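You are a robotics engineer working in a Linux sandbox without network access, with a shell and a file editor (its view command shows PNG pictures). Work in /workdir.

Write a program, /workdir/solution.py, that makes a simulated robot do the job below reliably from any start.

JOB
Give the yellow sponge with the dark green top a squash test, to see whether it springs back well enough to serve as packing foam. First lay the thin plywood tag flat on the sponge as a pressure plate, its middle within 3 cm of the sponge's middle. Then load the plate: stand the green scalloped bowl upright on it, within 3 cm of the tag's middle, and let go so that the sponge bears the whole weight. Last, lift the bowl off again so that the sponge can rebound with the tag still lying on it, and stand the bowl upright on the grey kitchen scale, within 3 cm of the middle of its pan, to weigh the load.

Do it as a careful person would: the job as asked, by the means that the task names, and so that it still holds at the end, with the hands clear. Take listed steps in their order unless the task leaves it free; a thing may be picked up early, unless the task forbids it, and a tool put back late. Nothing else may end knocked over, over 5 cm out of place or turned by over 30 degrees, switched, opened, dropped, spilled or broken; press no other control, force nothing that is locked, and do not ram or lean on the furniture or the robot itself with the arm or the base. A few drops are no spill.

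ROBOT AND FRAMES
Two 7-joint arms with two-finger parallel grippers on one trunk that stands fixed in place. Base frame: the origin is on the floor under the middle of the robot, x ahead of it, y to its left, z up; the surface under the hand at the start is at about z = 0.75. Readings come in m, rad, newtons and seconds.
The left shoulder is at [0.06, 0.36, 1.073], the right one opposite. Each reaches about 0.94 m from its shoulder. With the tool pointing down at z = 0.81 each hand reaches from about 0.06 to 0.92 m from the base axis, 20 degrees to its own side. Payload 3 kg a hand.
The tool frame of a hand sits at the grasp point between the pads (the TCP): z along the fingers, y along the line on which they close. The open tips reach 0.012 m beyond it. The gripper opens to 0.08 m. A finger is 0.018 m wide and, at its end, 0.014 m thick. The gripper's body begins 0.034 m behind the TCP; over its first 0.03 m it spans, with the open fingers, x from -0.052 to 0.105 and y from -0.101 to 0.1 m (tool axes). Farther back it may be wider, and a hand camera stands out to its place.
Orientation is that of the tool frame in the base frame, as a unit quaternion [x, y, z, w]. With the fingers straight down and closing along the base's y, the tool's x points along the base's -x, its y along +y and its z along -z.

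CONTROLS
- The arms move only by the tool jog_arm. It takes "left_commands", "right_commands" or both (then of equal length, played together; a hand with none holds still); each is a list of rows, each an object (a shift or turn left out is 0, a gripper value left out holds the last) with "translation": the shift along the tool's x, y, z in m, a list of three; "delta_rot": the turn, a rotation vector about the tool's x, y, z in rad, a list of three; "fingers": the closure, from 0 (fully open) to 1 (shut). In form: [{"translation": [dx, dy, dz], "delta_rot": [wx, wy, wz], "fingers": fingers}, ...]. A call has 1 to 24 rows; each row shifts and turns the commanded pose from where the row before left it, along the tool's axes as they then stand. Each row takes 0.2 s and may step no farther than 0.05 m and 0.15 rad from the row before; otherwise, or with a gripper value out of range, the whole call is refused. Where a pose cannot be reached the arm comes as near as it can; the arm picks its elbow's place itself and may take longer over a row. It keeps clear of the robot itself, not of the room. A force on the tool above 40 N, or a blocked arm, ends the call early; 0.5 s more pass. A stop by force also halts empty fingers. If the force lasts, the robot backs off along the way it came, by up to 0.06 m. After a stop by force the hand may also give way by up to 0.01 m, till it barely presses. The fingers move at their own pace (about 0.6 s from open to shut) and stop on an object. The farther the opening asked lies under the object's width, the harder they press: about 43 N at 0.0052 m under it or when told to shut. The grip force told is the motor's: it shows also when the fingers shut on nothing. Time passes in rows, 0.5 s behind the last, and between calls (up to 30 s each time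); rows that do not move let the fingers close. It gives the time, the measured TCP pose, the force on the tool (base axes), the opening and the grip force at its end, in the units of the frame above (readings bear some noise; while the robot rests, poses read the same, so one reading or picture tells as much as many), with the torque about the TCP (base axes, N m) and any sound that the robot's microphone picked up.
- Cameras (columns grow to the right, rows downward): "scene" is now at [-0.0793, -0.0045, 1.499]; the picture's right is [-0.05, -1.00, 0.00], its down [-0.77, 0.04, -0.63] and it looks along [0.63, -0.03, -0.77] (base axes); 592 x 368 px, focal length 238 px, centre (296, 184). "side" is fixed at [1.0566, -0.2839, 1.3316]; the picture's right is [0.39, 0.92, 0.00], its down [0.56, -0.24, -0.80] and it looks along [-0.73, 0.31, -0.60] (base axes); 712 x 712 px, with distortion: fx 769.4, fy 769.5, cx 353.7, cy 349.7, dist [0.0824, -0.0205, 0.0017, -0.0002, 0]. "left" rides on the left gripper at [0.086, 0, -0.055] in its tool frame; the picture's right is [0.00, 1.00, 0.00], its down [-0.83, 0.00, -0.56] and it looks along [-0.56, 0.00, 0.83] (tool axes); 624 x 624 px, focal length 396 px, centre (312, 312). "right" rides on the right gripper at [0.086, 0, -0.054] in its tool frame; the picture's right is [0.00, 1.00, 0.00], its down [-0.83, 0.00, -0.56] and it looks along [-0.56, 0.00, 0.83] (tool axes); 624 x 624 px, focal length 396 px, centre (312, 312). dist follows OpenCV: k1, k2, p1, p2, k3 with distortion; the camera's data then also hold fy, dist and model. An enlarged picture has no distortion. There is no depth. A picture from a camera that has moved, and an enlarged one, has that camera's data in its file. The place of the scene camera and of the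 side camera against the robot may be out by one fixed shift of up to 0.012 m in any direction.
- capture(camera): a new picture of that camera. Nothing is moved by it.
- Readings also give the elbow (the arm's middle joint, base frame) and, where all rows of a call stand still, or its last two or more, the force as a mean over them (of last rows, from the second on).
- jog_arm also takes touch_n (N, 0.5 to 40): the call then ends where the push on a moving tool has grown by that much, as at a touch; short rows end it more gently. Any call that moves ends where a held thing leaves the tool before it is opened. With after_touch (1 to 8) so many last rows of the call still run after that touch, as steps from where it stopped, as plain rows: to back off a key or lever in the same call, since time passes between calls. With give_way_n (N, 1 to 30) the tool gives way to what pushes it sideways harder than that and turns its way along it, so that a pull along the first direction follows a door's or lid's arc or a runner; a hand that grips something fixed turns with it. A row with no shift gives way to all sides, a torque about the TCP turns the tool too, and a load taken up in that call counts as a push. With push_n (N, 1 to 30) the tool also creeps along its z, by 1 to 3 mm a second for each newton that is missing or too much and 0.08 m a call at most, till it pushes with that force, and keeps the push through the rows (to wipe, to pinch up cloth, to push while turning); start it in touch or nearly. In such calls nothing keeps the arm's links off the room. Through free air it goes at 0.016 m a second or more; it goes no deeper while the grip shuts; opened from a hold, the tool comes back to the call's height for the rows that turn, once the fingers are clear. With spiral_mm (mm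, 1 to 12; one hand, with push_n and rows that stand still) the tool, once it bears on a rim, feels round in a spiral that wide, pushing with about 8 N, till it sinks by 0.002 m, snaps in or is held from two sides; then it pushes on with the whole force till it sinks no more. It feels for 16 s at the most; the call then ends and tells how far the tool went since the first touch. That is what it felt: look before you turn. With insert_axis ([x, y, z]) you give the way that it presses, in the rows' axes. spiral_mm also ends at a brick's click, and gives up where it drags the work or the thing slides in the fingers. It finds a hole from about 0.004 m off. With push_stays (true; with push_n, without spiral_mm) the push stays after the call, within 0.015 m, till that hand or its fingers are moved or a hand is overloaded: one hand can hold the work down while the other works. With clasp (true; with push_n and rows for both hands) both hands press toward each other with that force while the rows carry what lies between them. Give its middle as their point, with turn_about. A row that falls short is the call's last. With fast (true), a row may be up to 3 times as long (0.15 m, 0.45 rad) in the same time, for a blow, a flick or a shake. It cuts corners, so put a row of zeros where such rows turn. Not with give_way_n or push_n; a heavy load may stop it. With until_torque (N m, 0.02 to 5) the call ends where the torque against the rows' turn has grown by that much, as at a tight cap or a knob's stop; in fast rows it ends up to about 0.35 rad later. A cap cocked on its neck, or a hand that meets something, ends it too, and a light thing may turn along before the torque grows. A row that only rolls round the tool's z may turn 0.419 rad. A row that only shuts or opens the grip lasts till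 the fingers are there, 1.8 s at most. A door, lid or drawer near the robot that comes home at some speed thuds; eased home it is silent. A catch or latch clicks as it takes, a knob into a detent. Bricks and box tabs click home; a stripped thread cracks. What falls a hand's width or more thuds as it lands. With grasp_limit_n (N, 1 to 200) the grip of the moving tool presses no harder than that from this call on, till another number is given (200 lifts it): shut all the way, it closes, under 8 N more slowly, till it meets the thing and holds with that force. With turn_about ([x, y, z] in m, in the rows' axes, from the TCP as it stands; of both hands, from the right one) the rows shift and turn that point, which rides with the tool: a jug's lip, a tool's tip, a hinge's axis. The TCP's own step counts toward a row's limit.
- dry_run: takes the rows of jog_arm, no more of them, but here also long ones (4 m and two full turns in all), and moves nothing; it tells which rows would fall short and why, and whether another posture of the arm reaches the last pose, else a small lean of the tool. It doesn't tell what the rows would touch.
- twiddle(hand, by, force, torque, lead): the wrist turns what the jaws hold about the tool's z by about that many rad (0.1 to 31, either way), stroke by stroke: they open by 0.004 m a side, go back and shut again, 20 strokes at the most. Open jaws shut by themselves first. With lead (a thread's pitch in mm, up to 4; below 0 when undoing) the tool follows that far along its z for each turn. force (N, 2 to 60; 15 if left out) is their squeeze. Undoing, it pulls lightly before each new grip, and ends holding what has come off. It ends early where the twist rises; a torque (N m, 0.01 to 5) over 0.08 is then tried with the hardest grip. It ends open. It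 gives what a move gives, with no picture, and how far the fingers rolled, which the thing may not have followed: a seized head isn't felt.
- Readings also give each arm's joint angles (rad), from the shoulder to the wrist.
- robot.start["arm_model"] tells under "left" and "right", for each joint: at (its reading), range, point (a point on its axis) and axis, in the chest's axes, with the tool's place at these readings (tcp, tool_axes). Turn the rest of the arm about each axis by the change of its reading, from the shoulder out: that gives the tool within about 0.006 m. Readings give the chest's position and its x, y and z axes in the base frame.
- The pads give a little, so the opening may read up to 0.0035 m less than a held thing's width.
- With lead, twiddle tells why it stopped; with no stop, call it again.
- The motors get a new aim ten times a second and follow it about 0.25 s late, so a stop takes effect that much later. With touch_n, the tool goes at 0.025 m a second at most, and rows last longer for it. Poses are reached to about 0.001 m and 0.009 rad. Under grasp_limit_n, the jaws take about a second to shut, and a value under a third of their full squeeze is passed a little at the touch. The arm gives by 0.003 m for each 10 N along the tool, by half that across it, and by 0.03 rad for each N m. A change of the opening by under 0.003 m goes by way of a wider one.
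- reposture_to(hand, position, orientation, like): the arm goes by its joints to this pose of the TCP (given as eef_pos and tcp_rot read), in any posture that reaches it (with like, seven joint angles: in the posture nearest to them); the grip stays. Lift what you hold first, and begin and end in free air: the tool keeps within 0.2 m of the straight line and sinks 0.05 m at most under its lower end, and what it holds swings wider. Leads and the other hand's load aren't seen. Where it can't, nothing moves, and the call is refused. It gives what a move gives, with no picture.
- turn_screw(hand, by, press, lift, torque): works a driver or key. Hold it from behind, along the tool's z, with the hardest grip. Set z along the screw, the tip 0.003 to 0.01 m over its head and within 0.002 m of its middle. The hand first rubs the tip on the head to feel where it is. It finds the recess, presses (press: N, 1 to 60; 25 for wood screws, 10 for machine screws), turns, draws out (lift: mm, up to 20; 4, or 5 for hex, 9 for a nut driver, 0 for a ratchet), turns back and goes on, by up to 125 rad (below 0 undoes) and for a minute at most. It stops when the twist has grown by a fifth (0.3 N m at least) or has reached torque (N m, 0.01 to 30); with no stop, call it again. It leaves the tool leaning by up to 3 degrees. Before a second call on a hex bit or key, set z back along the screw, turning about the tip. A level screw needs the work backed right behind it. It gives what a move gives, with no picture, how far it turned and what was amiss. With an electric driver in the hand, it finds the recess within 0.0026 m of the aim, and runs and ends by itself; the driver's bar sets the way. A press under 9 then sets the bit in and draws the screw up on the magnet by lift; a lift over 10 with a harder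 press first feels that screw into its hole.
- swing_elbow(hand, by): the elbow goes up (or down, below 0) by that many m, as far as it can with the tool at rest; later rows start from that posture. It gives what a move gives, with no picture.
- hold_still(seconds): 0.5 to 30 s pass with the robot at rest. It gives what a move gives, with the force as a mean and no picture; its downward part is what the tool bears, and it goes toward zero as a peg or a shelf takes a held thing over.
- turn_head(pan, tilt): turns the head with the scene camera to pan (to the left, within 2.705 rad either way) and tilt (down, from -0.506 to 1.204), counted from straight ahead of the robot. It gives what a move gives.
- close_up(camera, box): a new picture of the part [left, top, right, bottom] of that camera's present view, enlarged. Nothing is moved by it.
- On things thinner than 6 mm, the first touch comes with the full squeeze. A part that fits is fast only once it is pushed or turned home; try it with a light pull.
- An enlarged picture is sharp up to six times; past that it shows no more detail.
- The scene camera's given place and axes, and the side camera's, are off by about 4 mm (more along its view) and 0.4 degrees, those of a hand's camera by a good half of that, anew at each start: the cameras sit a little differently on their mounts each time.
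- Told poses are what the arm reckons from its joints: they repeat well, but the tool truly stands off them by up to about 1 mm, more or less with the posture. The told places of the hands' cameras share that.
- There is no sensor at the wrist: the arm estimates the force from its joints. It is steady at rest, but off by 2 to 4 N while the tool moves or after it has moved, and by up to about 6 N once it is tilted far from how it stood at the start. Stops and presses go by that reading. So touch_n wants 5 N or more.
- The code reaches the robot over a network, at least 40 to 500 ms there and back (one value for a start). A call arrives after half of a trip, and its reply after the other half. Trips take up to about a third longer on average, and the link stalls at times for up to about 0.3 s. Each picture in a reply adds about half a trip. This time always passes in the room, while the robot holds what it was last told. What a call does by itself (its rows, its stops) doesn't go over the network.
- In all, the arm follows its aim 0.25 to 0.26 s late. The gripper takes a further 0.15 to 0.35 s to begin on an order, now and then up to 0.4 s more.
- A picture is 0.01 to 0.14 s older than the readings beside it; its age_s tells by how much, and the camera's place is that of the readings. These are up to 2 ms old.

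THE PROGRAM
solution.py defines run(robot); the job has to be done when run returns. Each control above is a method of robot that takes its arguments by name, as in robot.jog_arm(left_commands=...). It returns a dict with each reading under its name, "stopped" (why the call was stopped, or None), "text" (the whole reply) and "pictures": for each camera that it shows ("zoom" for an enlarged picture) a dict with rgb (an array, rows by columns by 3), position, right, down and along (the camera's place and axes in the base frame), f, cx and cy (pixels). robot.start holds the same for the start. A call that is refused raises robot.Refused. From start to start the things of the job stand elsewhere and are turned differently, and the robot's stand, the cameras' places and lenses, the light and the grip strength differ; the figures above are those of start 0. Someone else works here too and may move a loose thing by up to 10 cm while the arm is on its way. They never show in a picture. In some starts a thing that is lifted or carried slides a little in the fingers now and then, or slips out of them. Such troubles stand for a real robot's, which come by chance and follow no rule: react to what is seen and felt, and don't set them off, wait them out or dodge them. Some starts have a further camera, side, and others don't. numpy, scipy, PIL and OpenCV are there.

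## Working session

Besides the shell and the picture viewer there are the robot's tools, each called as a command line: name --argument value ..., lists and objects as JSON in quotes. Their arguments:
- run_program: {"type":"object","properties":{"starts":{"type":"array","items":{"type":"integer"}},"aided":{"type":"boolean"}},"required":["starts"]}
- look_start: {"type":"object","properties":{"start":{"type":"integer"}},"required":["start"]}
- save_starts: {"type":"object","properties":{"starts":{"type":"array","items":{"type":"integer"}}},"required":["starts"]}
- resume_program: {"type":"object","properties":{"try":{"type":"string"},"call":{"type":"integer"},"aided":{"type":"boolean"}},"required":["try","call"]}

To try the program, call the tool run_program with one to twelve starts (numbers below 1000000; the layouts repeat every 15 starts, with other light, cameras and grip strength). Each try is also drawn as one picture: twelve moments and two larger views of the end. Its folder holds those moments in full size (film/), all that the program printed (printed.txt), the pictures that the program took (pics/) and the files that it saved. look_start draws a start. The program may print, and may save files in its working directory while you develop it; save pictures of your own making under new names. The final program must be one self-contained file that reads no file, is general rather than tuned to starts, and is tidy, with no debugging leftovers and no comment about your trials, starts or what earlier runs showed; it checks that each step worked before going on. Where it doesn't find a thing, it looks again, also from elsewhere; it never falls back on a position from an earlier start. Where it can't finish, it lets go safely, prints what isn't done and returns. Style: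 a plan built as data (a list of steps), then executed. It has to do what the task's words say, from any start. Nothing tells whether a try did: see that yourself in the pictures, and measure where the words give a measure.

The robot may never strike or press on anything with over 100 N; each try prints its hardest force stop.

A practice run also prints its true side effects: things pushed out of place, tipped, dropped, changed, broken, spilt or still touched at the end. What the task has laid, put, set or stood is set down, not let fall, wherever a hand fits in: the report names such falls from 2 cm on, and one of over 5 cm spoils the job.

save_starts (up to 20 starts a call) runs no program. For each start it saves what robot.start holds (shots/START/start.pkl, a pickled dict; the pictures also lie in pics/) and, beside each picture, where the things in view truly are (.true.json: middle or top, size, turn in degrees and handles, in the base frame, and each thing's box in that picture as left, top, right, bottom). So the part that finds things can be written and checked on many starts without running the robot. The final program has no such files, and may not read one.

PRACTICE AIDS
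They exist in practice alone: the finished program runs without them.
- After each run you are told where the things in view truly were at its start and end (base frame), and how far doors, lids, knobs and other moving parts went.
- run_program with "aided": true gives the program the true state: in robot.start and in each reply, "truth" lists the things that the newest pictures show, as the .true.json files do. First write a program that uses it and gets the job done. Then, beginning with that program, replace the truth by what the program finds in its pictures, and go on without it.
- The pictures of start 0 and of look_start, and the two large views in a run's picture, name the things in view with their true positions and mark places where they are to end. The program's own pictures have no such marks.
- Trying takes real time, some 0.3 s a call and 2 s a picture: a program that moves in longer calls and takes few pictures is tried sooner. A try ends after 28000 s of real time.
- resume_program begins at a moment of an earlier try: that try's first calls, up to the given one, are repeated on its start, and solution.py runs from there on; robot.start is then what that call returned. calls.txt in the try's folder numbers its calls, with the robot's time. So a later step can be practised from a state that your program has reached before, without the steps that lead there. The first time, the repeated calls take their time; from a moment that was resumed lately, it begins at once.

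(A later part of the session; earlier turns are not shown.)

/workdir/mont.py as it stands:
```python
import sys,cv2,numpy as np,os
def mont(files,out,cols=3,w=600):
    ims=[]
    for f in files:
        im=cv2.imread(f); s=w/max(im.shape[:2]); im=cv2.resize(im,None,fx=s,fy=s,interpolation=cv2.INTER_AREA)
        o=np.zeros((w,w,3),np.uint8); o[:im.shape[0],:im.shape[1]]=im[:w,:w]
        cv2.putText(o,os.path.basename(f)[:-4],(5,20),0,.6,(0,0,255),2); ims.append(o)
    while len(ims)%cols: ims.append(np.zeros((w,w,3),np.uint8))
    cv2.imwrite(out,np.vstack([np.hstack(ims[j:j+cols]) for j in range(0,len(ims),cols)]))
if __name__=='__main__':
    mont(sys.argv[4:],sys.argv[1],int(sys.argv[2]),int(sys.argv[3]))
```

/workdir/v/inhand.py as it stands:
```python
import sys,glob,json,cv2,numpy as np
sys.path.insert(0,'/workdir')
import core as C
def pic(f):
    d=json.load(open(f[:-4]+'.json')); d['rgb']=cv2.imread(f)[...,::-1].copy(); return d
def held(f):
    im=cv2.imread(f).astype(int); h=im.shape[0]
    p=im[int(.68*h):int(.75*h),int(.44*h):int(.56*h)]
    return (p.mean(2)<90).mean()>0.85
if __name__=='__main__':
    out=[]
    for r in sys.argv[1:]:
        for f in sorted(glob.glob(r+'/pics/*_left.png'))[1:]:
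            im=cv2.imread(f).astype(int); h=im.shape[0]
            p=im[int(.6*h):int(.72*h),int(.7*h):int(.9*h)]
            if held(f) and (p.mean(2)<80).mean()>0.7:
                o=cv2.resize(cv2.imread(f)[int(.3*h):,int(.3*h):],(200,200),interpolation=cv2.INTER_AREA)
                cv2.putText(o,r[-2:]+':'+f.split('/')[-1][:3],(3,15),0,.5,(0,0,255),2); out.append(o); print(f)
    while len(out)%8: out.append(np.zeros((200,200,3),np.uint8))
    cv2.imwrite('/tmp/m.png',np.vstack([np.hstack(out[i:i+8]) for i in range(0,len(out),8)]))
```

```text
truly, at the start (base frame, m): plywood gift tag middle [0.406, 0.053, 0.751], turned 90.0 degrees; sponge middle [0.345, -0.185, 0.766]; green scalloped bowl middle [0.584, 0.102, 0.775], turned -45.0 degrees; kitchen scale pan top [0.618, -0.15, 0.768], turned -90.0 degrees; glue remover spray trigger middle [0.344, -0.33, 0.93], turned to -0.0 degrees (shut 0.0, open 20.0); glue remover spray middle [0.37, -0.315, 0.862], turned 30.0 degrees; toggles drawer middle [0.389, -0.449, 0.884], slid to 0.0 (shut 0.0, open 0.11); beaded wire bangle middle [0.43, 0.24, 0.753], turned 90.0 degrees; wood beads drawer middle [0.389, -0.449, 0.828], slid to 0.0 (shut 0.0, open 0.11); pink bead strand middle [0.573, 0.332, 0.759]; kitchen scale tare button middle [0.514, -0.205, 0.769], slid to -0.0 (shut 0.0, open 0.002); measuring jug middle [0.65, -0.39, 0.822], turned -70.0 degrees; gold heart bead middle [0.77, 0.011, 0.756], turned -110.0 degrees; gold heart bead middle [0.767, -0.006, 0.756], turned -80.0 degrees; kitchen scale middle [0.6, -0.15, 0.759], turned -90.0 degrees; repairs drawer middle [0.389, -0.449, 0.772], slid to 0.0 (shut 0.0, open 0.11)
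truly, at the end (base frame, m): plywood gift tag middle [0.343, -0.185, 0.784], turned 77.0 degrees; sponge middle [0.345, -0.185, 0.766]; green scalloped bowl middle [0.619, -0.148, 0.793], turned -44.0 degrees; kitchen scale pan top [0.618, -0.15, 0.768], turned -90.0 degrees; toggles drawer middle [0.389, -0.449, 0.884], slid to 0.0 (shut 0.0, open 0.11); glue remover spray trigger middle [0.344, -0.33, 0.93], turned to -0.0 degrees (shut 0.0, open 20.0); steel hoops drawer middle [0.389, -0.556, 0.884], slid to 0.0 (shut 0.0, open 0.11); wood beads drawer middle [0.389, -0.449, 0.828], slid to 0.0 (shut 0.0, open 0.11); jewellery box lid middle [0.405, 0.41, 0.806], turned to -0.0 degrees (shut 0.0, open 100.0); glue remover spray middle [0.37, -0.315, 0.862], turned 30.0 degrees; star charms drawer middle [0.389, -0.664, 0.884], slid to 0.0 (shut 0.0, open 0.11); findings chest middle [0.385, -0.61, 0.837], turned 90.0 degrees; repairs drawer middle [0.389, -0.449, 0.772], slid to 0.0 (shut 0.0, open 0.11); measuring jug middle [0.65, -0.39, 0.822], turned -70.0 degrees; walnut jewellery box middle [0.405, 0.41, 0.775], turned 90.0 degrees; blue bead strand middle [0.581, 0.477, 0.76]
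truly, parts that move: glue remover spray trigger turns from 0 (shut) to 20 (open) degrees: -0 at the start, -0 to -0 on the way, -0 at the end; toggles drawer slides from 0 (shut) to 110 (open) mm: 0 at the start, 0 to 0 on the way, 0 at the end; wood beads drawer slides from 0 (shut) to 110 (open) mm: 0 at the start, 0 to 0 on the way, 0 at the end; kitchen scale tare button slides from 0 (shut) to 2 (open) mm: -0 at the start, -0 to -0 on the way, -0 at the end; repairs drawer slides from 0 (shut) to 110 (open) mm: 0 at the start, 0 to 0 on the way, 0 at the end; jewellery box lid turns from 0 (shut) to 100 (open) degrees: -0 at the start, -0 to -0 on the way, -0 at the end; tweezer arm turns from 0 (shut) to 8 (open) degrees: -0 at the start, -0 to -0 on the way, -0 at the end; star charms drawer slides from 0 (shut) to 110 (open) mm: 0 at the start, 0 to 0 on the way, 0 at the end
done: find the four things
done: lay the tag on the sponge
done: stand the bowl on the tag
done: let the sponge bear the bowl
done: stand the bowl on the scale
done: see that the tag still lies on the sponge
done: take the hands clear

start 13909: the program ran to its end; ended at 120 s after 72 calls; force stops 0; side effects: none; picture: runs/060_start13909/film.png
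truly, at the start (base frame, m): plywood gift tag middle [0.468, -0.002, 0.751], turned 90.0 degrees; sponge middle [0.333, -0.056, 0.766]; green scalloped bowl middle [0.601, 0.213, 0.775], turned 102.0 degrees; kitchen scale pan top [0.568, -0.15, 0.768], turned -90.0 degrees; kitchen scale middle [0.55, -0.15, 0.759], turned -90.0 degrees; kitchen scale tare button middle [0.464, -0.205, 0.769], slid to -0.0 (shut 0.0, open 0.002); measuring jug middle [0.6, -0.39, 0.822], turned -70.0 degrees; green bead strand middle [0.696, -0.183, 0.758]; green bead strand middle [0.707, -0.199, 0.756]; peach bead strand middle [0.706, -0.102, 0.759]; peach bead strand middle [0.708, -0.092, 0.757]; peach bead strand middle [0.713, -0.085, 0.757]; pink bead strand middle [0.523, 0.332, 0.759]; peach bead strand middle [0.722, -0.081, 0.757]; ash gem box middle [0.611, 0.41, 0.769], turned 91.0 degrees; jelly heart bead middle [0.754, -0.104, 0.756], turned 90.0 degrees
truly, at the end (base frame, m): plywood gift tag middle [0.332, -0.057, 0.784], turned 114.0 degrees; sponge middle [0.333, -0.056, 0.766]; green scalloped bowl middle [0.567, -0.151, 0.793], turned 107.0 degrees; kitchen scale pan top [0.568, -0.15, 0.768], turned -90.0 degrees; toggles drawer middle [0.339, -0.449, 0.884], slid to 0.0 (shut 0.0, open 0.11); glue remover spray trigger middle [0.293, -0.33, 0.93], turned to -0.0 degrees (shut 0.0, open 20.0); steel hoops drawer middle [0.339, -0.556, 0.884], slid to 0.0 (shut 0.0, open 0.11); jewellery box lid middle [0.355, 0.41, 0.806], turned to -0.0 degrees (shut 0.0, open 100.0); brass wire drawer middle [0.339, -0.556, 0.828], slid to 0.0 (shut 0.0, open 0.11); measuring jug middle [0.6, -0.39, 0.822], turned -70.0 degrees; glue remover spray middle [0.32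, -0.315, 0.862], turned 30.0 degrees; star charms drawer middle [0.339, -0.664, 0.884], slid to 0.0 (shut 0.0, open 0.11); findings chest middle [0.335, -0.61, 0.837], turned 90.0 degrees; blue bead strand middle [0.531, 0.477, 0.76]; walnut jewellery box middle [0.355, 0.41, 0.775], turned 90.0 degrees; pink bead strand middle [0.523, 0.332, 0.759]
truly, parts that move: kitchen scale tare button slides from 0 (shut) to 2 (open) mm: -0 at the start, -0 to -0 on the way, -0 at the end; glue remover spray trigger turns from 0 (shut) to 20 (open) degrees: -0 at the start, -0 to -0 on the way, -0 at the end; jewellery box lid turns from 0 (shut) to 100 (open) degrees: -0 at the start, -0 to -0 on the way, -0 at the end; star charms drawer slides from 0 (shut) to 110 (open) mm: 0 at the start, 0 to 0 on the way, 0 at the end; heart charms drawer slides from 0 (shut) to 110 (open) mm: 0 at the start, 0 to 0 on the way, 0 at the end; repairs drawer slides from 0 (shut) to 110 (open) mm: 0 at the start, 0 to 0 on the way, 0 at the end; toggles drawer slides from 0 (shut) to 110 (open) mm: 0 at the start, 0 to 0 on the way, 0 at the end; steel hoops drawer slides from 0 (shut) to 110 (open) mm: 0 at the start, 0 to 0 on the way, 0 at the end
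done: find the four things
setback: the tag has moved
done: lay the tag on the sponge
done: stand the bowl on the tag
done: let the sponge bear the bowl
done: stand the bowl on the scale
done: see that the tag still lies on the sponge
done: take the hands clear

start 13970: the program ran to its end; ended at 119 s after 84 calls; force stops 0; side effects: none; picture: runs/060_start13970/film.png
truly, at the start (base frame, m): plywood gift tag middle [0.632, 0.14, 0.751], turned 90.0 degrees; sponge middle [0.46, 0.126, 0.766]; green scalloped bowl middle [0.624, 0.273, 0.775], turned -96.0 degrees; kitchen scale pan top [0.618, -0.1, 0.768], turned -90.0 degrees; jewellery box lid middle [0.405, 0.46, 0.806], turned to -0.0 degrees (shut 0.0, open 100.0); pink bead strand middle [0.573, 0.382, 0.759]; beaded wire bangle middle [0.43, 0.29, 0.753], turned 90.0 degrees; walnut jewellery box middle [0.405, 0.46, 0.775], turned 90.0 degrees; kitchen scale tare button middle [0.514, -0.155, 0.769], slid to -0.0 (shut 0.0, open 0.002); kitchen scale middle [0.6, -0.1, 0.759], turned -90.0 degrees; glue remover spray trigger middle [0.343, -0.28, 0.93], turned to -0.0 degrees (shut 0.0, open 20.0); blue bead strand middle [0.581, 0.527, 0.76]; ash gem box middle [0.661, 0.46, 0.769], turned 91.0 degrees; glue remover spray middle [0.37, -0.265, 0.862], turned 30.0 degrees; green bead strand middle [0.746, -0.133, 0.758]; peach bead strand middle [0.756, -0.052, 0.759]
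truly, at the end (base frame, m): plywood gift tag middle [0.462, 0.126, 0.784], turned 66.0 degrees; sponge middle [0.46, 0.126, 0.766]; green scalloped bowl middle [0.618, -0.099, 0.793], turned -91.0 degrees; kitchen scale pan top [0.618, -0.1, 0.768], turned -90.0 degrees; toggles drawer middle [0.389, -0.399, 0.884], slid to 0.0 (shut 0.0, open 0.11); steel hoops drawer middle [0.389, -0.506, 0.884], slid to 0.0 (shut 0.0, open 0.11); glue remover spray trigger middle [0.343, -0.28, 0.93], turned to -0.0 degrees (shut 0.0, open 20.0); star charms drawer middle [0.389, -0.614, 0.884], slid to 0.0 (shut 0.0, open 0.11); wood beads drawer middle [0.389, -0.399, 0.828], slid to 0.0 (shut 0.0, open 0.11); findings chest middle [0.385, -0.56, 0.837], turned 90.0 degrees; jewellery box lid middle [0.405, 0.46, 0.806], turned to -0.0 degrees (shut 0.0, open 100.0); glue remover spray middle [0.37, -0.265, 0.862], turned 30.0 degrees; repairs drawer middle [0.389, -0.399, 0.772], slid to 0.0 (shut 0.0, open 0.11); tags drawer middle [0.389, -0.506, 0.772], slid to 0.0 (shut 0.0, open 0.11); walnut jewellery box middle [0.405, 0.46, 0.775], turned 90.0 degrees; measuring jug middle [0.65, -0.34, 0.822], turned -70.0 degrees
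truly, parts that move: jewellery box lid turns from 0 (shut) to 100 (open) degrees: -0 at the start, -0 to -0 on the way, -0 at the end; kitchen scale tare button slides from 0 (shut) to 2 (open) mm: -0 at the start, -0 to -0 on the way, -0 at the end; glue remover spray trigger turns from 0 (shut) to 20 (open) degrees: -0 at the start, -0 to -0 on the way, -0 at the end; toggles drawer slides from 0 (shut) to 110 (open) mm: 0 at the start, 0 to 0 on the way, 0 at the end; wood beads drawer slides from 0 (shut) to 110 (open) mm: 0 at the start, 0 to 0 on the way, 0 at the end; repairs drawer slides from 0 (shut) to 110 (open) mm: 0 at the start, 0 to 0 on the way, 0 at the end; tags drawer slides from 0 (shut) to 110 (open) mm: 0 at the start, 0 to 0 on the way, 0 at the end; steel hoops drawer slides from 0 (shut) to 110 (open) mm: 0 at the start, 0 to 0 on the way, 0 at the end
done: find the four things
done: lay the tag on the sponge
done: stand the bowl on the tag
done: let the sponge bear the bowl
done: stand the bowl on the scale
done: see that the tag still lies on the sponge
done: take the hands clear

start 14031: the program ran to its end; ended at 94 s after 70 calls; force stops 0; side effects: none; picture: runs/060_start14031/film.png
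truly, at the start (base frame, m): plywood gift tag middle [0.495, -0.009, 0.751], turned 90.0 degrees; sponge middle [0.359, -0.106, 0.766]; green scalloped bowl middle [0.606, 0.15, 0.775], turned -117.0 degrees; kitchen scale pan top [0.568, -0.2, 0.768], turned -90.0 degrees; measuring jug middle [0.6, -0.44, 0.822], turned -70.0 degrees; glue remover spray trigger middle [0.294, -0.38, 0.93], turned to -0.0 degrees (shut 0.0, open 20.0); kitchen scale tare button middle [0.464, -0.255, 0.769], slid to -0.0 (shut 0.0, open 0.002); glue remover spray middle [0.32, -0.365, 0.862], turned 30.0 degrees; toggles drawer middle [0.339, -0.499, 0.884], slid to 0.0 (shut 0.0, open 0.11); kitchen scale middle [0.55, -0.2, 0.759], turned -90.0 degrees; wood beads drawer middle [0.339, -0.499, 0.828], slid to 0.0 (shut 0.0, open 0.11); pink bead strand middle [0.523, 0.282, 0.759]; green bead strand middle [0.696, -0.232, 0.758]; green bead strand middle [0.707, -0.249, 0.756]; ash gem box middle [0.611, 0.36, 0.769], turned 91.0 degrees; repairs drawer middle [0.339, -0.499, 0.772], slid to 0.0 (shut 0.0, open 0.11)
truly, at the end (base frame, m): plywood gift tag middle [0.357, -0.107, 0.784], turned 138.0 degrees; sponge middle [0.359, -0.106, 0.766]; green scalloped bowl middle [0.568, -0.199, 0.793], turned -165.0 degrees; kitchen scale pan top [0.568, -0.2, 0.768], turned -90.0 degrees; glue remover spray trigger middle [0.294, -0.38, 0.93], turned to -0.0 degrees (shut 0.0, open 20.0); toggles drawer middle [0.339, -0.499, 0.884], slid to 0.0 (shut 0.0, open 0.11); steel hoops drawer middle [0.339, -0.606, 0.884], slid to 0.0 (shut 0.0, open 0.11); wood beads drawer middle [0.339, -0.499, 0.828], slid to 0.0 (shut 0.0, open 0.11); glue remover spray middle [0.32, -0.365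, 0.862], turned 30.0 degrees; measuring jug middle [0.6, -0.44, 0.822], turned -70.0 degrees; jewellery box lid middle [0.355, 0.36, 0.806], turned to -0.0 degrees (shut 0.0, open 100.0); brass wire drawer middle [0.339, -0.606, 0.828], slid to 0.0 (shut 0.0, open 0.11); blue bead strand middle [0.531, 0.427, 0.76]; repairs drawer middle [0.339, -0.499, 0.772], slid to 0.0 (shut 0.0, open 0.11); walnut jewellery box middle [0.355, 0.36, 0.775], turned 90.0 degrees; ink pad middle [0.475, 0.545, 0.758], turned 90.0 degrees
truly, parts that move: glue remover spray trigger turns from 0 (shut) to 20 (open) degrees: -0 at the start, -0 to -0 on the way, -0 at the end; kitchen scale tare button slides from 0 (shut) to 2 (open) mm: -0 at the start, -0 to -0 on the way, -0 at the end; toggles drawer slides from 0 (shut) to 110 (open) mm: 0 at the start, 0 to 0 on the way, 0 at the end; wood beads drawer slides from 0 (shut) to 110 (open) mm: 0 at the start, 0 to 0 on the way, 0 at the end; repairs drawer slides from 0 (shut) to 110 (open) mm: 0 at the start, 0 to 0 on the way, 0 at the end; jewellery box lid turns from 0 (shut) to 100 (open) degrees: -0 at the start, -0 to -0 on the way, -0 at the end; brass wire drawer slides from 0 (shut) to 110 (open) mm: 0 at the start, 0 to 0 on the way, 0 at the end; steel hoops drawer slides from 0 (shut) to 110 (open) mm: 0 at the start, 0 to 0 on the way, 0 at the end
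done: find the four things
done: lay the tag on the sponge
done: stand the bowl on the tag
done: let the sponge bear the bowl
done: stand the bowl on the scale
done: see that the tag still lies on the sponge
done: take the hands clear

start 14092: the program ran to its end; ended at 85 s after 68 calls; force stops 0; side effects: none; picture: runs/060_start14092/film.png
truly, at the start (base frame, m): plywood gift tag middle [0.37, -0.05, 0.751], turned 90.0 degrees; sponge middle [0.57, 0.091, 0.766]; green scalloped bowl middle [0.665, 0.268, 0.775], turned -108.0 degrees; kitchen scale pan top [0.618, -0.1, 0.768], turned -90.0 degrees; measuring jug middle [0.65, -0.34, 0.822], turned -70.0 degrees; kitchen scale middle [0.6, -0.1, 0.759], turned -90.0 degrees; kitchen scale tare button middle [0.514, -0.155, 0.769], slid to -0.0 (shut 0.0, open 0.002); green bead strand middle [0.746, -0.132, 0.758]; green bead strand middle [0.757, -0.149, 0.756]; beaded wire bangle middle [0.43, 0.29, 0.753], turned 90.0 degrees; glue remover spray trigger middle [0.344, -0.28, 0.93], turned to -0.0 degrees (shut 0.0, open 20.0); peach bead strand middle [0.756, -0.052, 0.759]; glue remover spray middle [0.37, -0.265, 0.862], turned 30.0 degrees; pink bead strand middle [0.573, 0.382, 0.759]; peach bead strand middle [0.758, -0.041, 0.757]; jewellery box lid middle [0.405, 0.46, 0.806], turned to -0.0 degrees (shut 0.0, open 100.0)
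truly, at the end (base frame, m): plywood gift tag middle [0.571, 0.093, 0.784], turned 137.0 degrees; sponge middle [0.57, 0.091, 0.766]; green scalloped bowl middle [0.62, -0.099, 0.793], turned -102.0 degrees; kitchen scale pan top [0.618, -0.1, 0.768], turned -90.0 degrees; toggles drawer middle [0.389, -0.399, 0.884], slid to 0.0 (shut 0.0, open 0.11); steel hoops drawer middle [0.389, -0.506, 0.884], slid to 0.0 (shut 0.0, open 0.11); glue remover spray trigger middle [0.344, -0.28, 0.93], turned to -0.0 degrees (shut 0.0, open 20.0); star charms drawer middle [0.389, -0.614, 0.884], slid to 0.0 (shut 0.0, open 0.11); findings chest middle [0.385, -0.56, 0.837], turned 90.0 degrees; jewellery box lid middle [0.405, 0.46, 0.806], turned to -0.0 degrees (shut 0.0, open 100.0); glue remover spray middle [0.37, -0.265, 0.862], turned 30.0 degrees; walnut jewellery box middle [0.405, 0.46, 0.775], turned 90.0 degrees; measuring jug middle [0.65, -0.34, 0.822], turned -70.0 degrees; pink bead strand middle [0.573, 0.382, 0.759]; blue bead strand middle [0.581, 0.527, 0.76]; beaded wire bangle middle [0.43, 0.29, 0.753], turned 90.0 degrees
truly, parts that move: kitchen scale tare button slides from 0 (shut) to 2 (open) mm: -0 at the start, -0 to -0 on the way, -0 at the end; glue remover spray trigger turns from 0 (shut) to 20 (open) degrees: -0 at the start, -0 to -0 on the way, -0 at the end; jewellery box lid turns from 0 (shut) to 100 (open) degrees: -0 at the start, -0 to -0 on the way, -0 at the end; cleaner lid turns from 0 (shut) to 102 (open) degrees: -0 at the start, -0 to -0 on the way, -0 at the end; repairs drawer slides from 0 (shut) to 110 (open) mm: 0 at the start, 0 to 0 on the way, 0 at the end; toggles drawer slides from 0 (shut) to 110 (open) mm: 0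 at the start, 0 to 0 on the way, 0 at the end; steel hoops drawer slides from 0 (shut) to 110 (open) mm: 0 at the start, 0 to 0 on the way, 0 at the end; star charms drawer slides from 0 (shut) to 110 (open) mm: 0 at the start, 0 to 0 on the way, 0 at the end
done: find the four things
done: lay the tag on the sponge
done: stand the bowl on the tag
done: let the sponge bear the bowl
done: stand the bowl on the scale
done: see that the tag still lies on the sponge
done: take the hands clear

start 14153: the program ran to its end; ended at 94 s after 65 calls; force stops 0; side effects: none; picture: runs/060_start14153/film.png
truly, at the start (base frame, m): plywood gift tag middle [0.502, -0.053, 0.751], turned 90.0 degrees; sponge middle [0.298, -0.229, 0.766]; green scalloped bowl middle [0.574, 0.123, 0.775], turned -121.0 degrees; kitchen scale pan top [0.568, -0.2, 0.768], turned -90.0 degrees; glue remover spray trigger middle [0.294, -0.38, 0.93], turned to -0.0 degrees (shut 0.0, open 20.0); pink bead strand middle [0.523, 0.282, 0.759]; glue remover spray middle [0.32, -0.365, 0.862], turned 30.0 degrees; measuring jug middle [0.6, -0.44, 0.822], turned -70.0 degrees; kitchen scale tare button middle [0.464, -0.255, 0.769], slid to -0.0 (shut 0.0, open 0.002); rose pearl strand middle [0.764, 0.197, 0.759]; ash gem box middle [0.611, 0.36, 0.769], turned 91.0 degrees; beaded wire bangle middle [0.38, 0.19, 0.753], turned 90.0 degrees; amber bead strand middle [0.784, 0.262, 0.76]; kitchen scale middle [0.55, -0.2, 0.759], turned -90.0 degrees; wood beads drawer middle [0.339, -0.499, 0.828], slid to 0.0 (shut 0.0, open 0.11); heart print bead middle [0.769, 0.021, 0.756], turned 100.0 degrees
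truly, at the end (base frame, m): plywood gift tag middle [0.3, -0.23, 0.784], turned 84.0 degrees; sponge middle [0.298, -0.229, 0.766]; green scalloped bowl middle [0.568, -0.2, 0.793], turned 150.0 degrees; kitchen scale pan top [0.568, -0.2, 0.768], turned -90.0 degrees; glue remover spray trigger middle [0.294, -0.38, 0.93], turned to -0.0 degrees (shut 0.0, open 20.0); toggles drawer middle [0.339, -0.499, 0.884], slid to 0.0 (shut 0.0, open 0.11); steel hoops drawer middle [0.339, -0.606, 0.884], slid to 0.0 (shut 0.0, open 0.11); wood beads drawer middle [0.339, -0.499, 0.828], slid to 0.0 (shut 0.0, open 0.11); glue remover spray middle [0.32, -0.365, 0.862], turned 30.0 degrees; measuring jug middle [0.6, -0.44, 0.822], turned -70.0 degrees; jewellery box lid middle [0.355, 0.36, 0.806], turned to -0.0 degrees (shut 0.0, open 100.0); brass wire drawer middle [0.339, -0.606, 0.828], slid to 0.0 (shut 0.0, open 0.11); blue bead strand middle [0.531, 0.427, 0.76]; walnut jewellery box middle [0.355, 0.36, 0.775], turned 90.0 degrees; findings chest middle [0.335, -0.66, 0.837], turned 90.0 degrees; ink pad middle [0.475, 0.545, 0.758], turned 90.0 degrees
truly, parts that move: glue remover spray trigger turns from 0 (shut) to 20 (open) degrees: -0 at the start, -0 to -0 on the way, -0 at the end; kitchen scale tare button slides from 0 (shut) to 2 (open) mm: -0 at the start, -0 to -0 on the way, -0 at the end; wood beads drawer slides from 0 (shut) to 110 (open) mm: 0 at the start, 0 to 0 on the way, 0 at the end; jewellery box lid turns from 0 (shut) to 100 (open) degrees: -0 at the start, -0 to -0 on the way, -0 at the end; repairs drawer slides from 0 (shut) to 110 (open) mm: 0 at the start, 0 to 0 on the way, 0 at the end; tweezer arm turns from 0 (shut) to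 8 (open) degrees: -0 at the start, -0 to -0 on the way, -0 at the end; toggles drawer slides from 0 (shut) to 110 (open) mm: 0 at the start, 0 to 0 on the way, 0 at the end; tags drawer slides from 0 (shut) to 110 (open) mm: 0 at the start, 0 to 0 on the way, 0 at the end
done: find the four things
done: lay the tag on the sponge
done: stand the bowl on the tag
done: let the sponge bear the bowl
done: stand the bowl on the scale
done: see that the tag still lies on the sponge
done: take the hands clear

start 14214: the program ran to its end; ended at 125 s after 91 calls; force stops 0; side effects: none; picture: runs/060_start14214/film.png
truly, at the start (base frame, m): plywood gift tag middle [0.347, 0.015, 0.751], turned 90.0 degrees; sponge middle [0.393, -0.148, 0.766]; green scalloped bowl middle [0.553, 0.218, 0.775], turned 5.0 degrees; kitchen scale pan top [0.618, -0.15, 0.768], turned -90.0 degrees; glue remover spray trigger middle [0.344, -0.33, 0.93], turned to -0.0 degrees (shut 0.0, open 20.0); pink bead strand middle [0.573, 0.332, 0.759]; glue remover spray middle [0.37, -0.315, 0.862], turned 30.0 degrees; ash gem box middle [0.661, 0.41, 0.769], turned 91.0 degrees; rose pearl strand middle [0.814, 0.247, 0.759]; kitchen scale tare button middle [0.514, -0.205, 0.769], slid to -0.0 (shut 0.0, open 0.002); white silk thread middle [0.819, 0.253, 0.76]; small rose pearl middle [0.819, 0.258, 0.759], turned -5.0 degrees; rose pearl strand middle [0.818, 0.242, 0.759]; beaded wire bangle middle [0.43, 0.24, 0.753], turned 90.0 degrees; blue bead strand middle [0.581, 0.477, 0.76]; jewellery box lid middle [0.405, 0.41, 0.806], turned to -0.0 degrees (shut 0.0, open 100.0)
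truly, at the end (base frame, m): plywood gift tag middle [0.393, -0.145, 0.784], turned 133.0 degrees; sponge middle [0.393, -0.148, 0.766]; green scalloped bowl middle [0.618, -0.15, 0.793], turned -19.0 degrees; kitchen scale pan top [0.618, -0.15, 0.768], turned -90.0 degrees; toggles drawer middle [0.389, -0.449, 0.884], slid to 0.0 (shut 0.0, open 0.11); glue remover spray trigger middle [0.344, -0.33, 0.93], turned to -0.0 degrees (shut 0.0, open 20.0); steel hoops drawer middle [0.389, -0.556, 0.884], slid to 0.0 (shut 0.0, open 0.11); wood beads drawer middle [0.389, -0.449, 0.828], slid to 0.0 (shut 0.0, open 0.11); jewellery box lid middle [0.405, 0.41, 0.806], turned to -0.0 degrees (shut 0.0, open 100.0); glue remover spray middle [0.37, -0.315, 0.862], turned 30.0 degrees; star charms drawer middle [0.389, -0.664, 0.884], slid to 0.0 (shut 0.0, open 0.11); findings chest middle [0.385, -0.61, 0.837], turned 90.0 degrees; repairs drawer middle [0.389, -0.449, 0.772], slid to 0.0 (shut 0.0, open 0.11); walnut jewellery box middle [0.405, 0.41, 0.775], turned 90.0 degrees; measuring jug middle [0.65, -0.39, 0.822], turned -70.0 degrees; blue bead strand middle [0.581, 0.477, 0.76]
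truly, parts that move: glue remover spray trigger turns from 0 (shut) to 20 (open) degrees: -0 at the start, -0 to -0 on the way, -0 at the end; kitchen scale tare button slides from 0 (shut) to 2 (open) mm: -0 at the start, -0 to -0 on the way, -0 at the end; jewellery box lid turns from 0 (shut) to 100 (open) degrees: -0 at the start, -0 to -0 on the way, -0 at the end; wood beads drawer slides from 0 (shut) to 110 (open) mm: 0 at the start, 0 to 0 on the way, 0 at the end; repairs drawer slides from 0 (shut) to 110 (open) mm: 0 at the start, 0 to 0 on the way, 0 at the end; toggles drawer slides from 0 (shut) to 110 (open) mm: 0 at the start, 0 to 0 on the way, 0 at the end; tags drawer slides from 0 (shut) to 110 (open) mm: 0 at the start, 0 to 0 on the way, 0 at the end; steel hoops drawer slides from 0 (shut) to 110 (open) mm: 0 at the start, 0 to 0 on the way, 0 at the end
done: find the four things
setback: the tag slipped out of the fingers
done: lay the tag on the sponge
setback: the bowl slipped out of the fingers
setback: stopped in row 2 (left hand): the held thing left the tool; the commanded pose is now the measured one
done: stand the bowl on the tag
done: let the sponge bear the bowl
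done: stand the bowl on the scale
done: see that the tag still lies on the sponge
done: take the hands clear

start 14275: the program ran to its end; ended at 143 s after 96 calls; force stops 1, the hardest at 40 N; side effects: none; picture: runs/060_start14275/film.png
truly, at the start (base frame, m): plywood gift tag middle [0.488, 0.076, 0.751], turned 90.0 degrees; sponge middle [0.466, -0.088, 0.766]; green scalloped bowl middle [0.665, 0.195, 0.775], turned 119.0 degrees; kitchen scale pan top [0.668, -0.1, 0.768], turned -90.0 degrees; glue remover spray trigger middle [0.394, -0.28, 0.93], turned to -0.0 degrees (shut 0.0, open 20.0); glue remover spray middle [0.42, -0.265, 0.862], turned 30.0 degrees; kitchen scale tare button middle [0.564, -0.155, 0.769], slid to -0.0 (shut 0.0, open 0.002); kitchen scale middle [0.65, -0.1, 0.759], turned -90.0 degrees; beaded wire bangle middle [0.48, 0.29, 0.753], turned 90.0 degrees; measuring jug middle [0.7, -0.34, 0.822], turned -70.0 degrees; jewellery box lid middle [0.455, 0.46, 0.806], turned to -0.0 degrees (shut 0.0, open 100.0); pink bead strand middle [0.623, 0.382, 0.759]; walnut jewellery box middle [0.455, 0.46, 0.775], turned 90.0 degrees; green bead strand middle [0.796, -0.132, 0.758]; green bead strand middle [0.807, -0.149, 0.756]; peach bead strand middle [0.806, -0.052, 0.759]
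truly, at the end (base frame, m): plywood gift tag middle [0.468, -0.092, 0.784], turned 22.0 degrees; sponge middle [0.467, -0.089, 0.766]; green scalloped bowl middle [0.67, -0.101, 0.793], turned 121.0 degrees; kitchen scale pan top [0.668, -0.1, 0.768], turned -90.0 degrees; glue remover spray trigger middle [0.394, -0.28, 0.93], turned to -0.0 degrees (shut 0.0, open 20.0); findings chest middle [0.435, -0.56, 0.837], turned 90.0 degrees; jewellery box lid middle [0.455, 0.46, 0.806], turned to -0.0 degrees (shut 0.0, open 100.0); glue remover spray middle [0.42, -0.265, 0.862], turned 30.0 degrees; walnut jewellery box middle [0.455, 0.46, 0.775], turned 90.0 degrees; beaded wire bangle middle [0.48, 0.29, 0.753], turned 90.0 degrees; measuring jug middle [0.7, -0.34, 0.822], turned -70.0 degrees; pink bead strand middle [0.623, 0.382, 0.759]; blue bead strand middle [0.631, 0.527, 0.76]; beaded wire bangle middle [0.65, -0.5, 0.753], turned 90.0 degrees; shallow gift box lid middle [0.43, 0.68, 0.782], turned 96.0 degrees; ash gem box middle [0.711, 0.46, 0.769], turned 91.0 degrees
truly, parts that move: glue remover spray trigger turns from 0 (shut) to 20 (open) degrees: -0 at the start, -0 to -0 on the way, -0 at the end; kitchen scale tare button slides from 0 (shut) to 2 (open) mm: -0 at the start, -0 to -0 on the way, -0 at the end; jewellery box lid turns from 0 (shut) to 100 (open) degrees: -0 at the start, -0 to -0 on the way, -0 at the end; repairs drawer slides from 0 (shut) to 110 (open) mm: 0 at the start, 0 to 0 on the way, 0 at the end; wood beads drawer slides from 0 (shut) to 110 (open) mm: 0 at the start, 0 to 0 on the way, 0 at the end; tags drawer slides from 0 (shut) to 110 (open) mm: 0 at the start, 0 to 0 on the way, 0 at the end
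done: find the four things
setback: the fingers didn't get hold of the tag
setback: the tag slipped out of the fingers
setback: stopped in row 1 (left hand): the held thing left the tool; the commanded pose is now the measured one
done: lay the tag on the sponge
done: stand the bowl on the tag
done: let the sponge bear the bowl
done: stand the bowl on the scale
done: see that the tag still lies on the sponge
done: take the hands clear

start 14336: the program ran to its end; ended at 96 s after 66 calls; force stops 0; side effects: none; picture: runs/060_start14336/film.png
truly, at the start (base frame, m): plywood gift tag middle [0.336, 0.13, 0.751], turned 90.0 degrees; sponge middle [0.381, -0.14, 0.766]; green scalloped bowl middle [0.573, 0.135, 0.775], turned -78.0 degrees; kitchen scale pan top [0.618, -0.15, 0.768], turned -90.0 degrees; measuring jug middle [0.65, -0.39, 0.822], turned -70.0 degrees; kitchen scale middle [0.6, -0.15, 0.759], turned -90.0 degrees; kitchen scale tare button middle [0.514, -0.205, 0.769], slid to -0.0 (shut 0.0, open 0.002); green bead strand middle [0.746, -0.182, 0.758]; green bead strand middle [0.757, -0.199, 0.756]; peach bead strand middle [0.756, -0.102, 0.759]; beaded wire bangle middle [0.43, 0.24, 0.753], turned 90.0 degrees; peach bead strand middle [0.758, -0.091, 0.757]; peach bead strand middle [0.763, -0.085, 0.757]; pink bead strand middle [0.573, 0.332, 0.759]; peach bead strand middle [0.772, -0.08, 0.757]; jelly heart bead middle [0.804, -0.104, 0.756], turned 90.0 degrees
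truly, at the end (base frame, m): plywood gift tag middle [0.381, -0.139, 0.784], turned 57.0 degrees; sponge middle [0.381, -0.14, 0.766]; green scalloped bowl middle [0.62, -0.15, 0.793], turned -76.0 degrees; kitchen scale pan top [0.618, -0.15, 0.768], turned -90.0 degrees; glue remover spray trigger middle [0.344, -0.33, 0.93], turned to -0.0 degrees (shut 0.0, open 20.0); toggles drawer middle [0.389, -0.449, 0.884], slid to 0.0 (shut 0.0, open 0.11); steel hoops drawer middle [0.389, -0.556, 0.884], slid to 0.0 (shut 0.0, open 0.11); wood beads drawer middle [0.389, -0.449, 0.828], slid to 0.0 (shut 0.0, open 0.11); jewellery box lid middle [0.405, 0.41, 0.806], turned to -0.0 degrees (shut 0.0, open 100.0); brass wire drawer middle [0.389, -0.556, 0.828], slid to 0.0 (shut 0.0, open 0.11); glue remover spray middle [0.37, -0.315, 0.862], turned 30.0 degrees; star charms drawer middle [0.389, -0.664, 0.884], slid to 0.0 (shut 0.0, open 0.11); findings chest middle [0.385, -0.61, 0.837], turned 90.0 degrees; repairs drawer middle [0.389, -0.449, 0.772], slid to 0.0 (shut 0.0, open 0.11); measuring jug middle [0.65, -0.39, 0.822], turned -70.0 degrees; walnut jewellery box middle [0.405, 0.41, 0.775], turned 90.0 degrees
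truly, parts that move: kitchen scale tare button slides from 0 (shut) to 2 (open) mm: -0 at the start, -0 to -0 on the way, -0 at the end; glue remover spray trigger turns from 0 (shut) to 20 (open) degrees: -0 at the start, -0 to -0 on the way, -0 at the end; toggles drawer slides from 0 (shut) to 110 (open) mm: 0 at the start, 0 to 0 on the way, 0 at the end; wood beads drawer slides from 0 (shut) to 110 (open) mm: 0 at the start, 0 to 0 on the way, 0 at the end; jewellery box lid turns from 0 (shut) to 100 (open) degrees: -0 at the start, -0 to -0 on the way, -0 at the end; brass wire drawer slides from 0 (shut) to 110 (open) mm: 0 at the start, 0 to 0 on the way, 0 at the end; repairs drawer slides from 0 (shut) to 110 (open) mm: 0 at the start, 0 to 0 on the way, 0 at the end; tags drawer slides from 0 (shut) to 110 (open) mm: 0 at the start, 0 to 0 on the way, 0 at the end
done: find the four things
done: lay the tag on the sponge
done: stand the bowl on the tag
done: let the sponge bear the bowl
done: stand the bowl on the scale
done: see that the tag still lies on the sponge
done: take the hands clear
```

```bash
cd /workdir && python v/mid.py runs/060_start* && cp /tmp/m.png /tmp/mid.png; echo; sed -n 6,24p runs/060_start14275/calls.txt | cut -c1-120 | tr '\n' ';'; python mont.py /tmp/m2.png 4 330 $(ls runs/060_start14275/pics/*_left.png | grep -v 000_ | sed -n '1,4p'); python - <<'E'
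import cv2,numpy as np
a=cv2.imread('/tmp/mid.png'); b=cv2.imread('/tmp/m2.png'); b=cv2.resize(b,(a.shape[1],int(b.shape[0]*a.shape[1]/b.shape[1])))
cv2.imwrite('/tmp/m.png',np.vstack([a,b]))
E
cat text_solution.py
```

```text
060_start13665 bowl-tag 3.4 mm z 0.785 tilt 2 | 060_start13726 bowl-tag 3.1 mm z 0.788 tilt 1 | 060_start13787 bowl-tag 1.1 mm z 0.782 tilt 2 | 060_start13848 bowl-tag 8.2 mm z 0.783 tilt 1 | 060_start13909 bowl-tag 1.7 mm z 0.785 tilt 1 | 060_start13970 bowl-tag 3.9 mm z 0.784 tilt 0 | 060_start14031 bowl-tag 2.0 mm z 0.785 tilt 1 | 060_start14092 bowl-tag 1.0 mm z 0.783 tilt 2 | 060_start14153 bowl-tag 3.2 mm z 0.787 tilt 1 | 060_start14214 bowl-tag 4.0 mm z 0.787 tilt 2 | 060_start14275 bowl-tag 5.8 mm z 0.783 tilt 1 | 060_start14336 bowl-tag 1.3 mm z 0.783 tilt 0 | 
6 9.4 s dry_run;7 14.6 s jog_arm;8 14.9 s capture;9 15.7 s dry_run;10 17.1 s jog_arm;11 17.4 s capture;12 18.9 s jog_arm;13 21.0 s jog_arm;14 24.4 s jog_arm;15 25.4 s jog_arm;16 26.6 s jog_arm;17 28.0 s jog_arm;18 30.2 s jog_arm;19 30.5 s dry_run;20 31.6 s jog_arm;21 31.9 s capture;22 32.6 s dry_run;23 34.0 s jog_arm;24 34.3 s capture;def run(robot):
    s=robot.start
    print(s['stopped'], s['left_eef_pos'], s['left_wrist_force'])
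```

View /tmp/m.png

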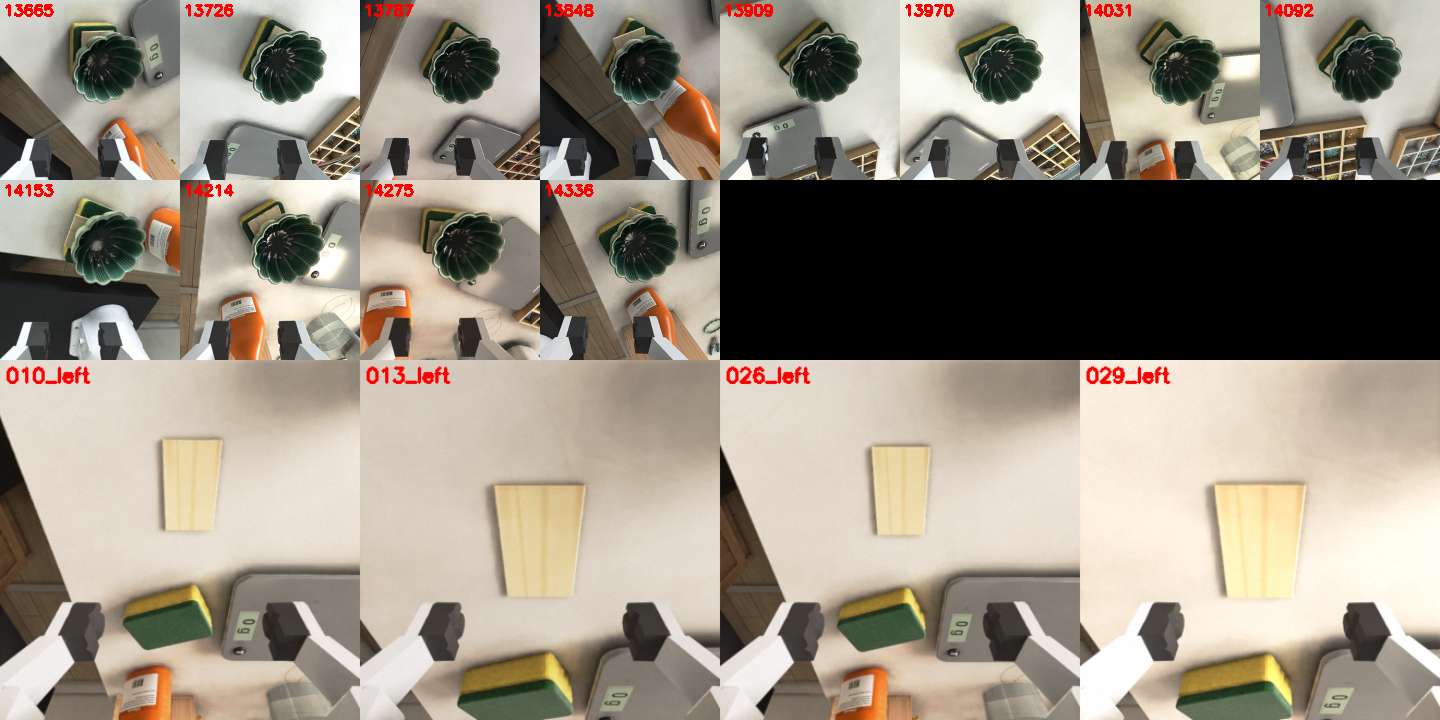

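```bash
cd /workdir && cmp solution.py solution_v10.py.txt && echo same && python -m py_compile solution.py && echo compiles && wc -l solution.py && grep -nE "open\(|pickle|imread|imwrite|truth|np\.load|np\.save" solution.py; ls runs | tail -30
```

```text
same
compiles
1392 solution.py
055_start12811
055_start12872
056_start12689
057_start12811
058_start12506
058_start12811
059_start12933
059_start12994
059_start13055
059_start13116
059_start13177
059_start13238
059_start13299
059_start13360
059_start13421
059_start13482
059_start13543
059_start13604
060_start13665
060_start13726
060_start13787
060_start13848
060_start13909
060_start13970
060_start14031
060_start14092
060_start14153
060_start14214
060_start14275
060_start14336
```

```bash
cd /workdir/runs/060_start14275 && ls && echo ---- && cat printed.txt | head -60 && echo ---- && cut -c1-200 calls.txt | head -80
```

```text
calls.txt
film
film.png
pics
printed.txt
solution.py
----
done: find the four things
setback: the fingers didn't get hold of the tag
setback: the tag slipped out of the fingers
setback: stopped in row 1 (left hand): the held thing left the tool; the commanded pose is now the measured one
done: lay the tag on the sponge
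done: stand the bowl on the tag
done: let the sponge bear the bowl
done: stand the bowl on the scale
done: see that the tag still lies on the sponge
done: take the hands clear
----
1 2.7 s jog_arm
2 5.5 s jog_arm
3 6.8 s turn_head
4 7.1 s capture
5 7.6 s close_up
6 9.4 s dry_run
7 14.6 s jog_arm
8 14.9 s capture
9 15.7 s dry_run
10 17.1 s jog_arm
11 17.4 s capture
12 18.9 s jog_arm
13 21.0 s jog_arm
14 24.4 s jog_arm
15 25.4 s jog_arm
16 26.6 s jog_arm
17 28.0 s jog_arm
18 30.2 s jog_arm
19 30.5 s dry_run
20 31.6 s jog_arm
21 31.9 s capture
22 32.6 s dry_run
23 34.0 s jog_arm
24 34.3 s capture
25 35.8 s jog_arm
26 37.6 s jog_arm
27 40.8 s jog_arm
28 41.9 s jog_arm
29 43.8 s jog_arm
30 45.2 s jog_arm
31 47.9 s jog_arm
32 48.2 s capture
33 50.4 s jog_arm
34 51.4 s jog_arm
35 51.8 s dry_run
36 53.2 s jog_arm
37 53.5 s capture
38 54.1 s dry_run
39 55.5 s jog_arm
40 55.9 s capture
41 57.4 s jog_arm
42 59.0 s jog_arm
43 60.2 s jog_arm
44 62.4 s jog_arm
45 63.4 s jog_arm
46 64.6 s jog_arm
47 64.9 s capture
48 66.5 s jog_arm
49 68.5 s jog_arm
50 70.4 s jog_arm
51 72.4 s jog_arm
52 72.7 s capture
53 73.4 s dry_run
54 76.2 s jog_arm
55 76.5 s capture
56 77.4 s dry_run
57 79.2 s jog_arm
58 79.6 s capture
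59 80.2 s dry_run
60 81.7 s jog_arm
61 82.0 s capture
62 83.5 s jog_arm
63 85.9 s jog_arm
64 87.5 s jog_arm
65 89.0 s jog_arm
66 92.6 s jog_arm
67 92.9 s capture
68 94.1 s jog_arm
69 96.2 s jog_arm
70 98.6 s jog_arm
71 99.8 s jog_arm
72 101.8 s jog_arm
73 102.1 s capture
74 106.3 s hold_still
75 106.7 s capture
76 107.5 s dry_run
77 109.2 s jog_arm
78 109.5 s capture
79 110.3 s dry_run
80 111.7 s jog_arm
```

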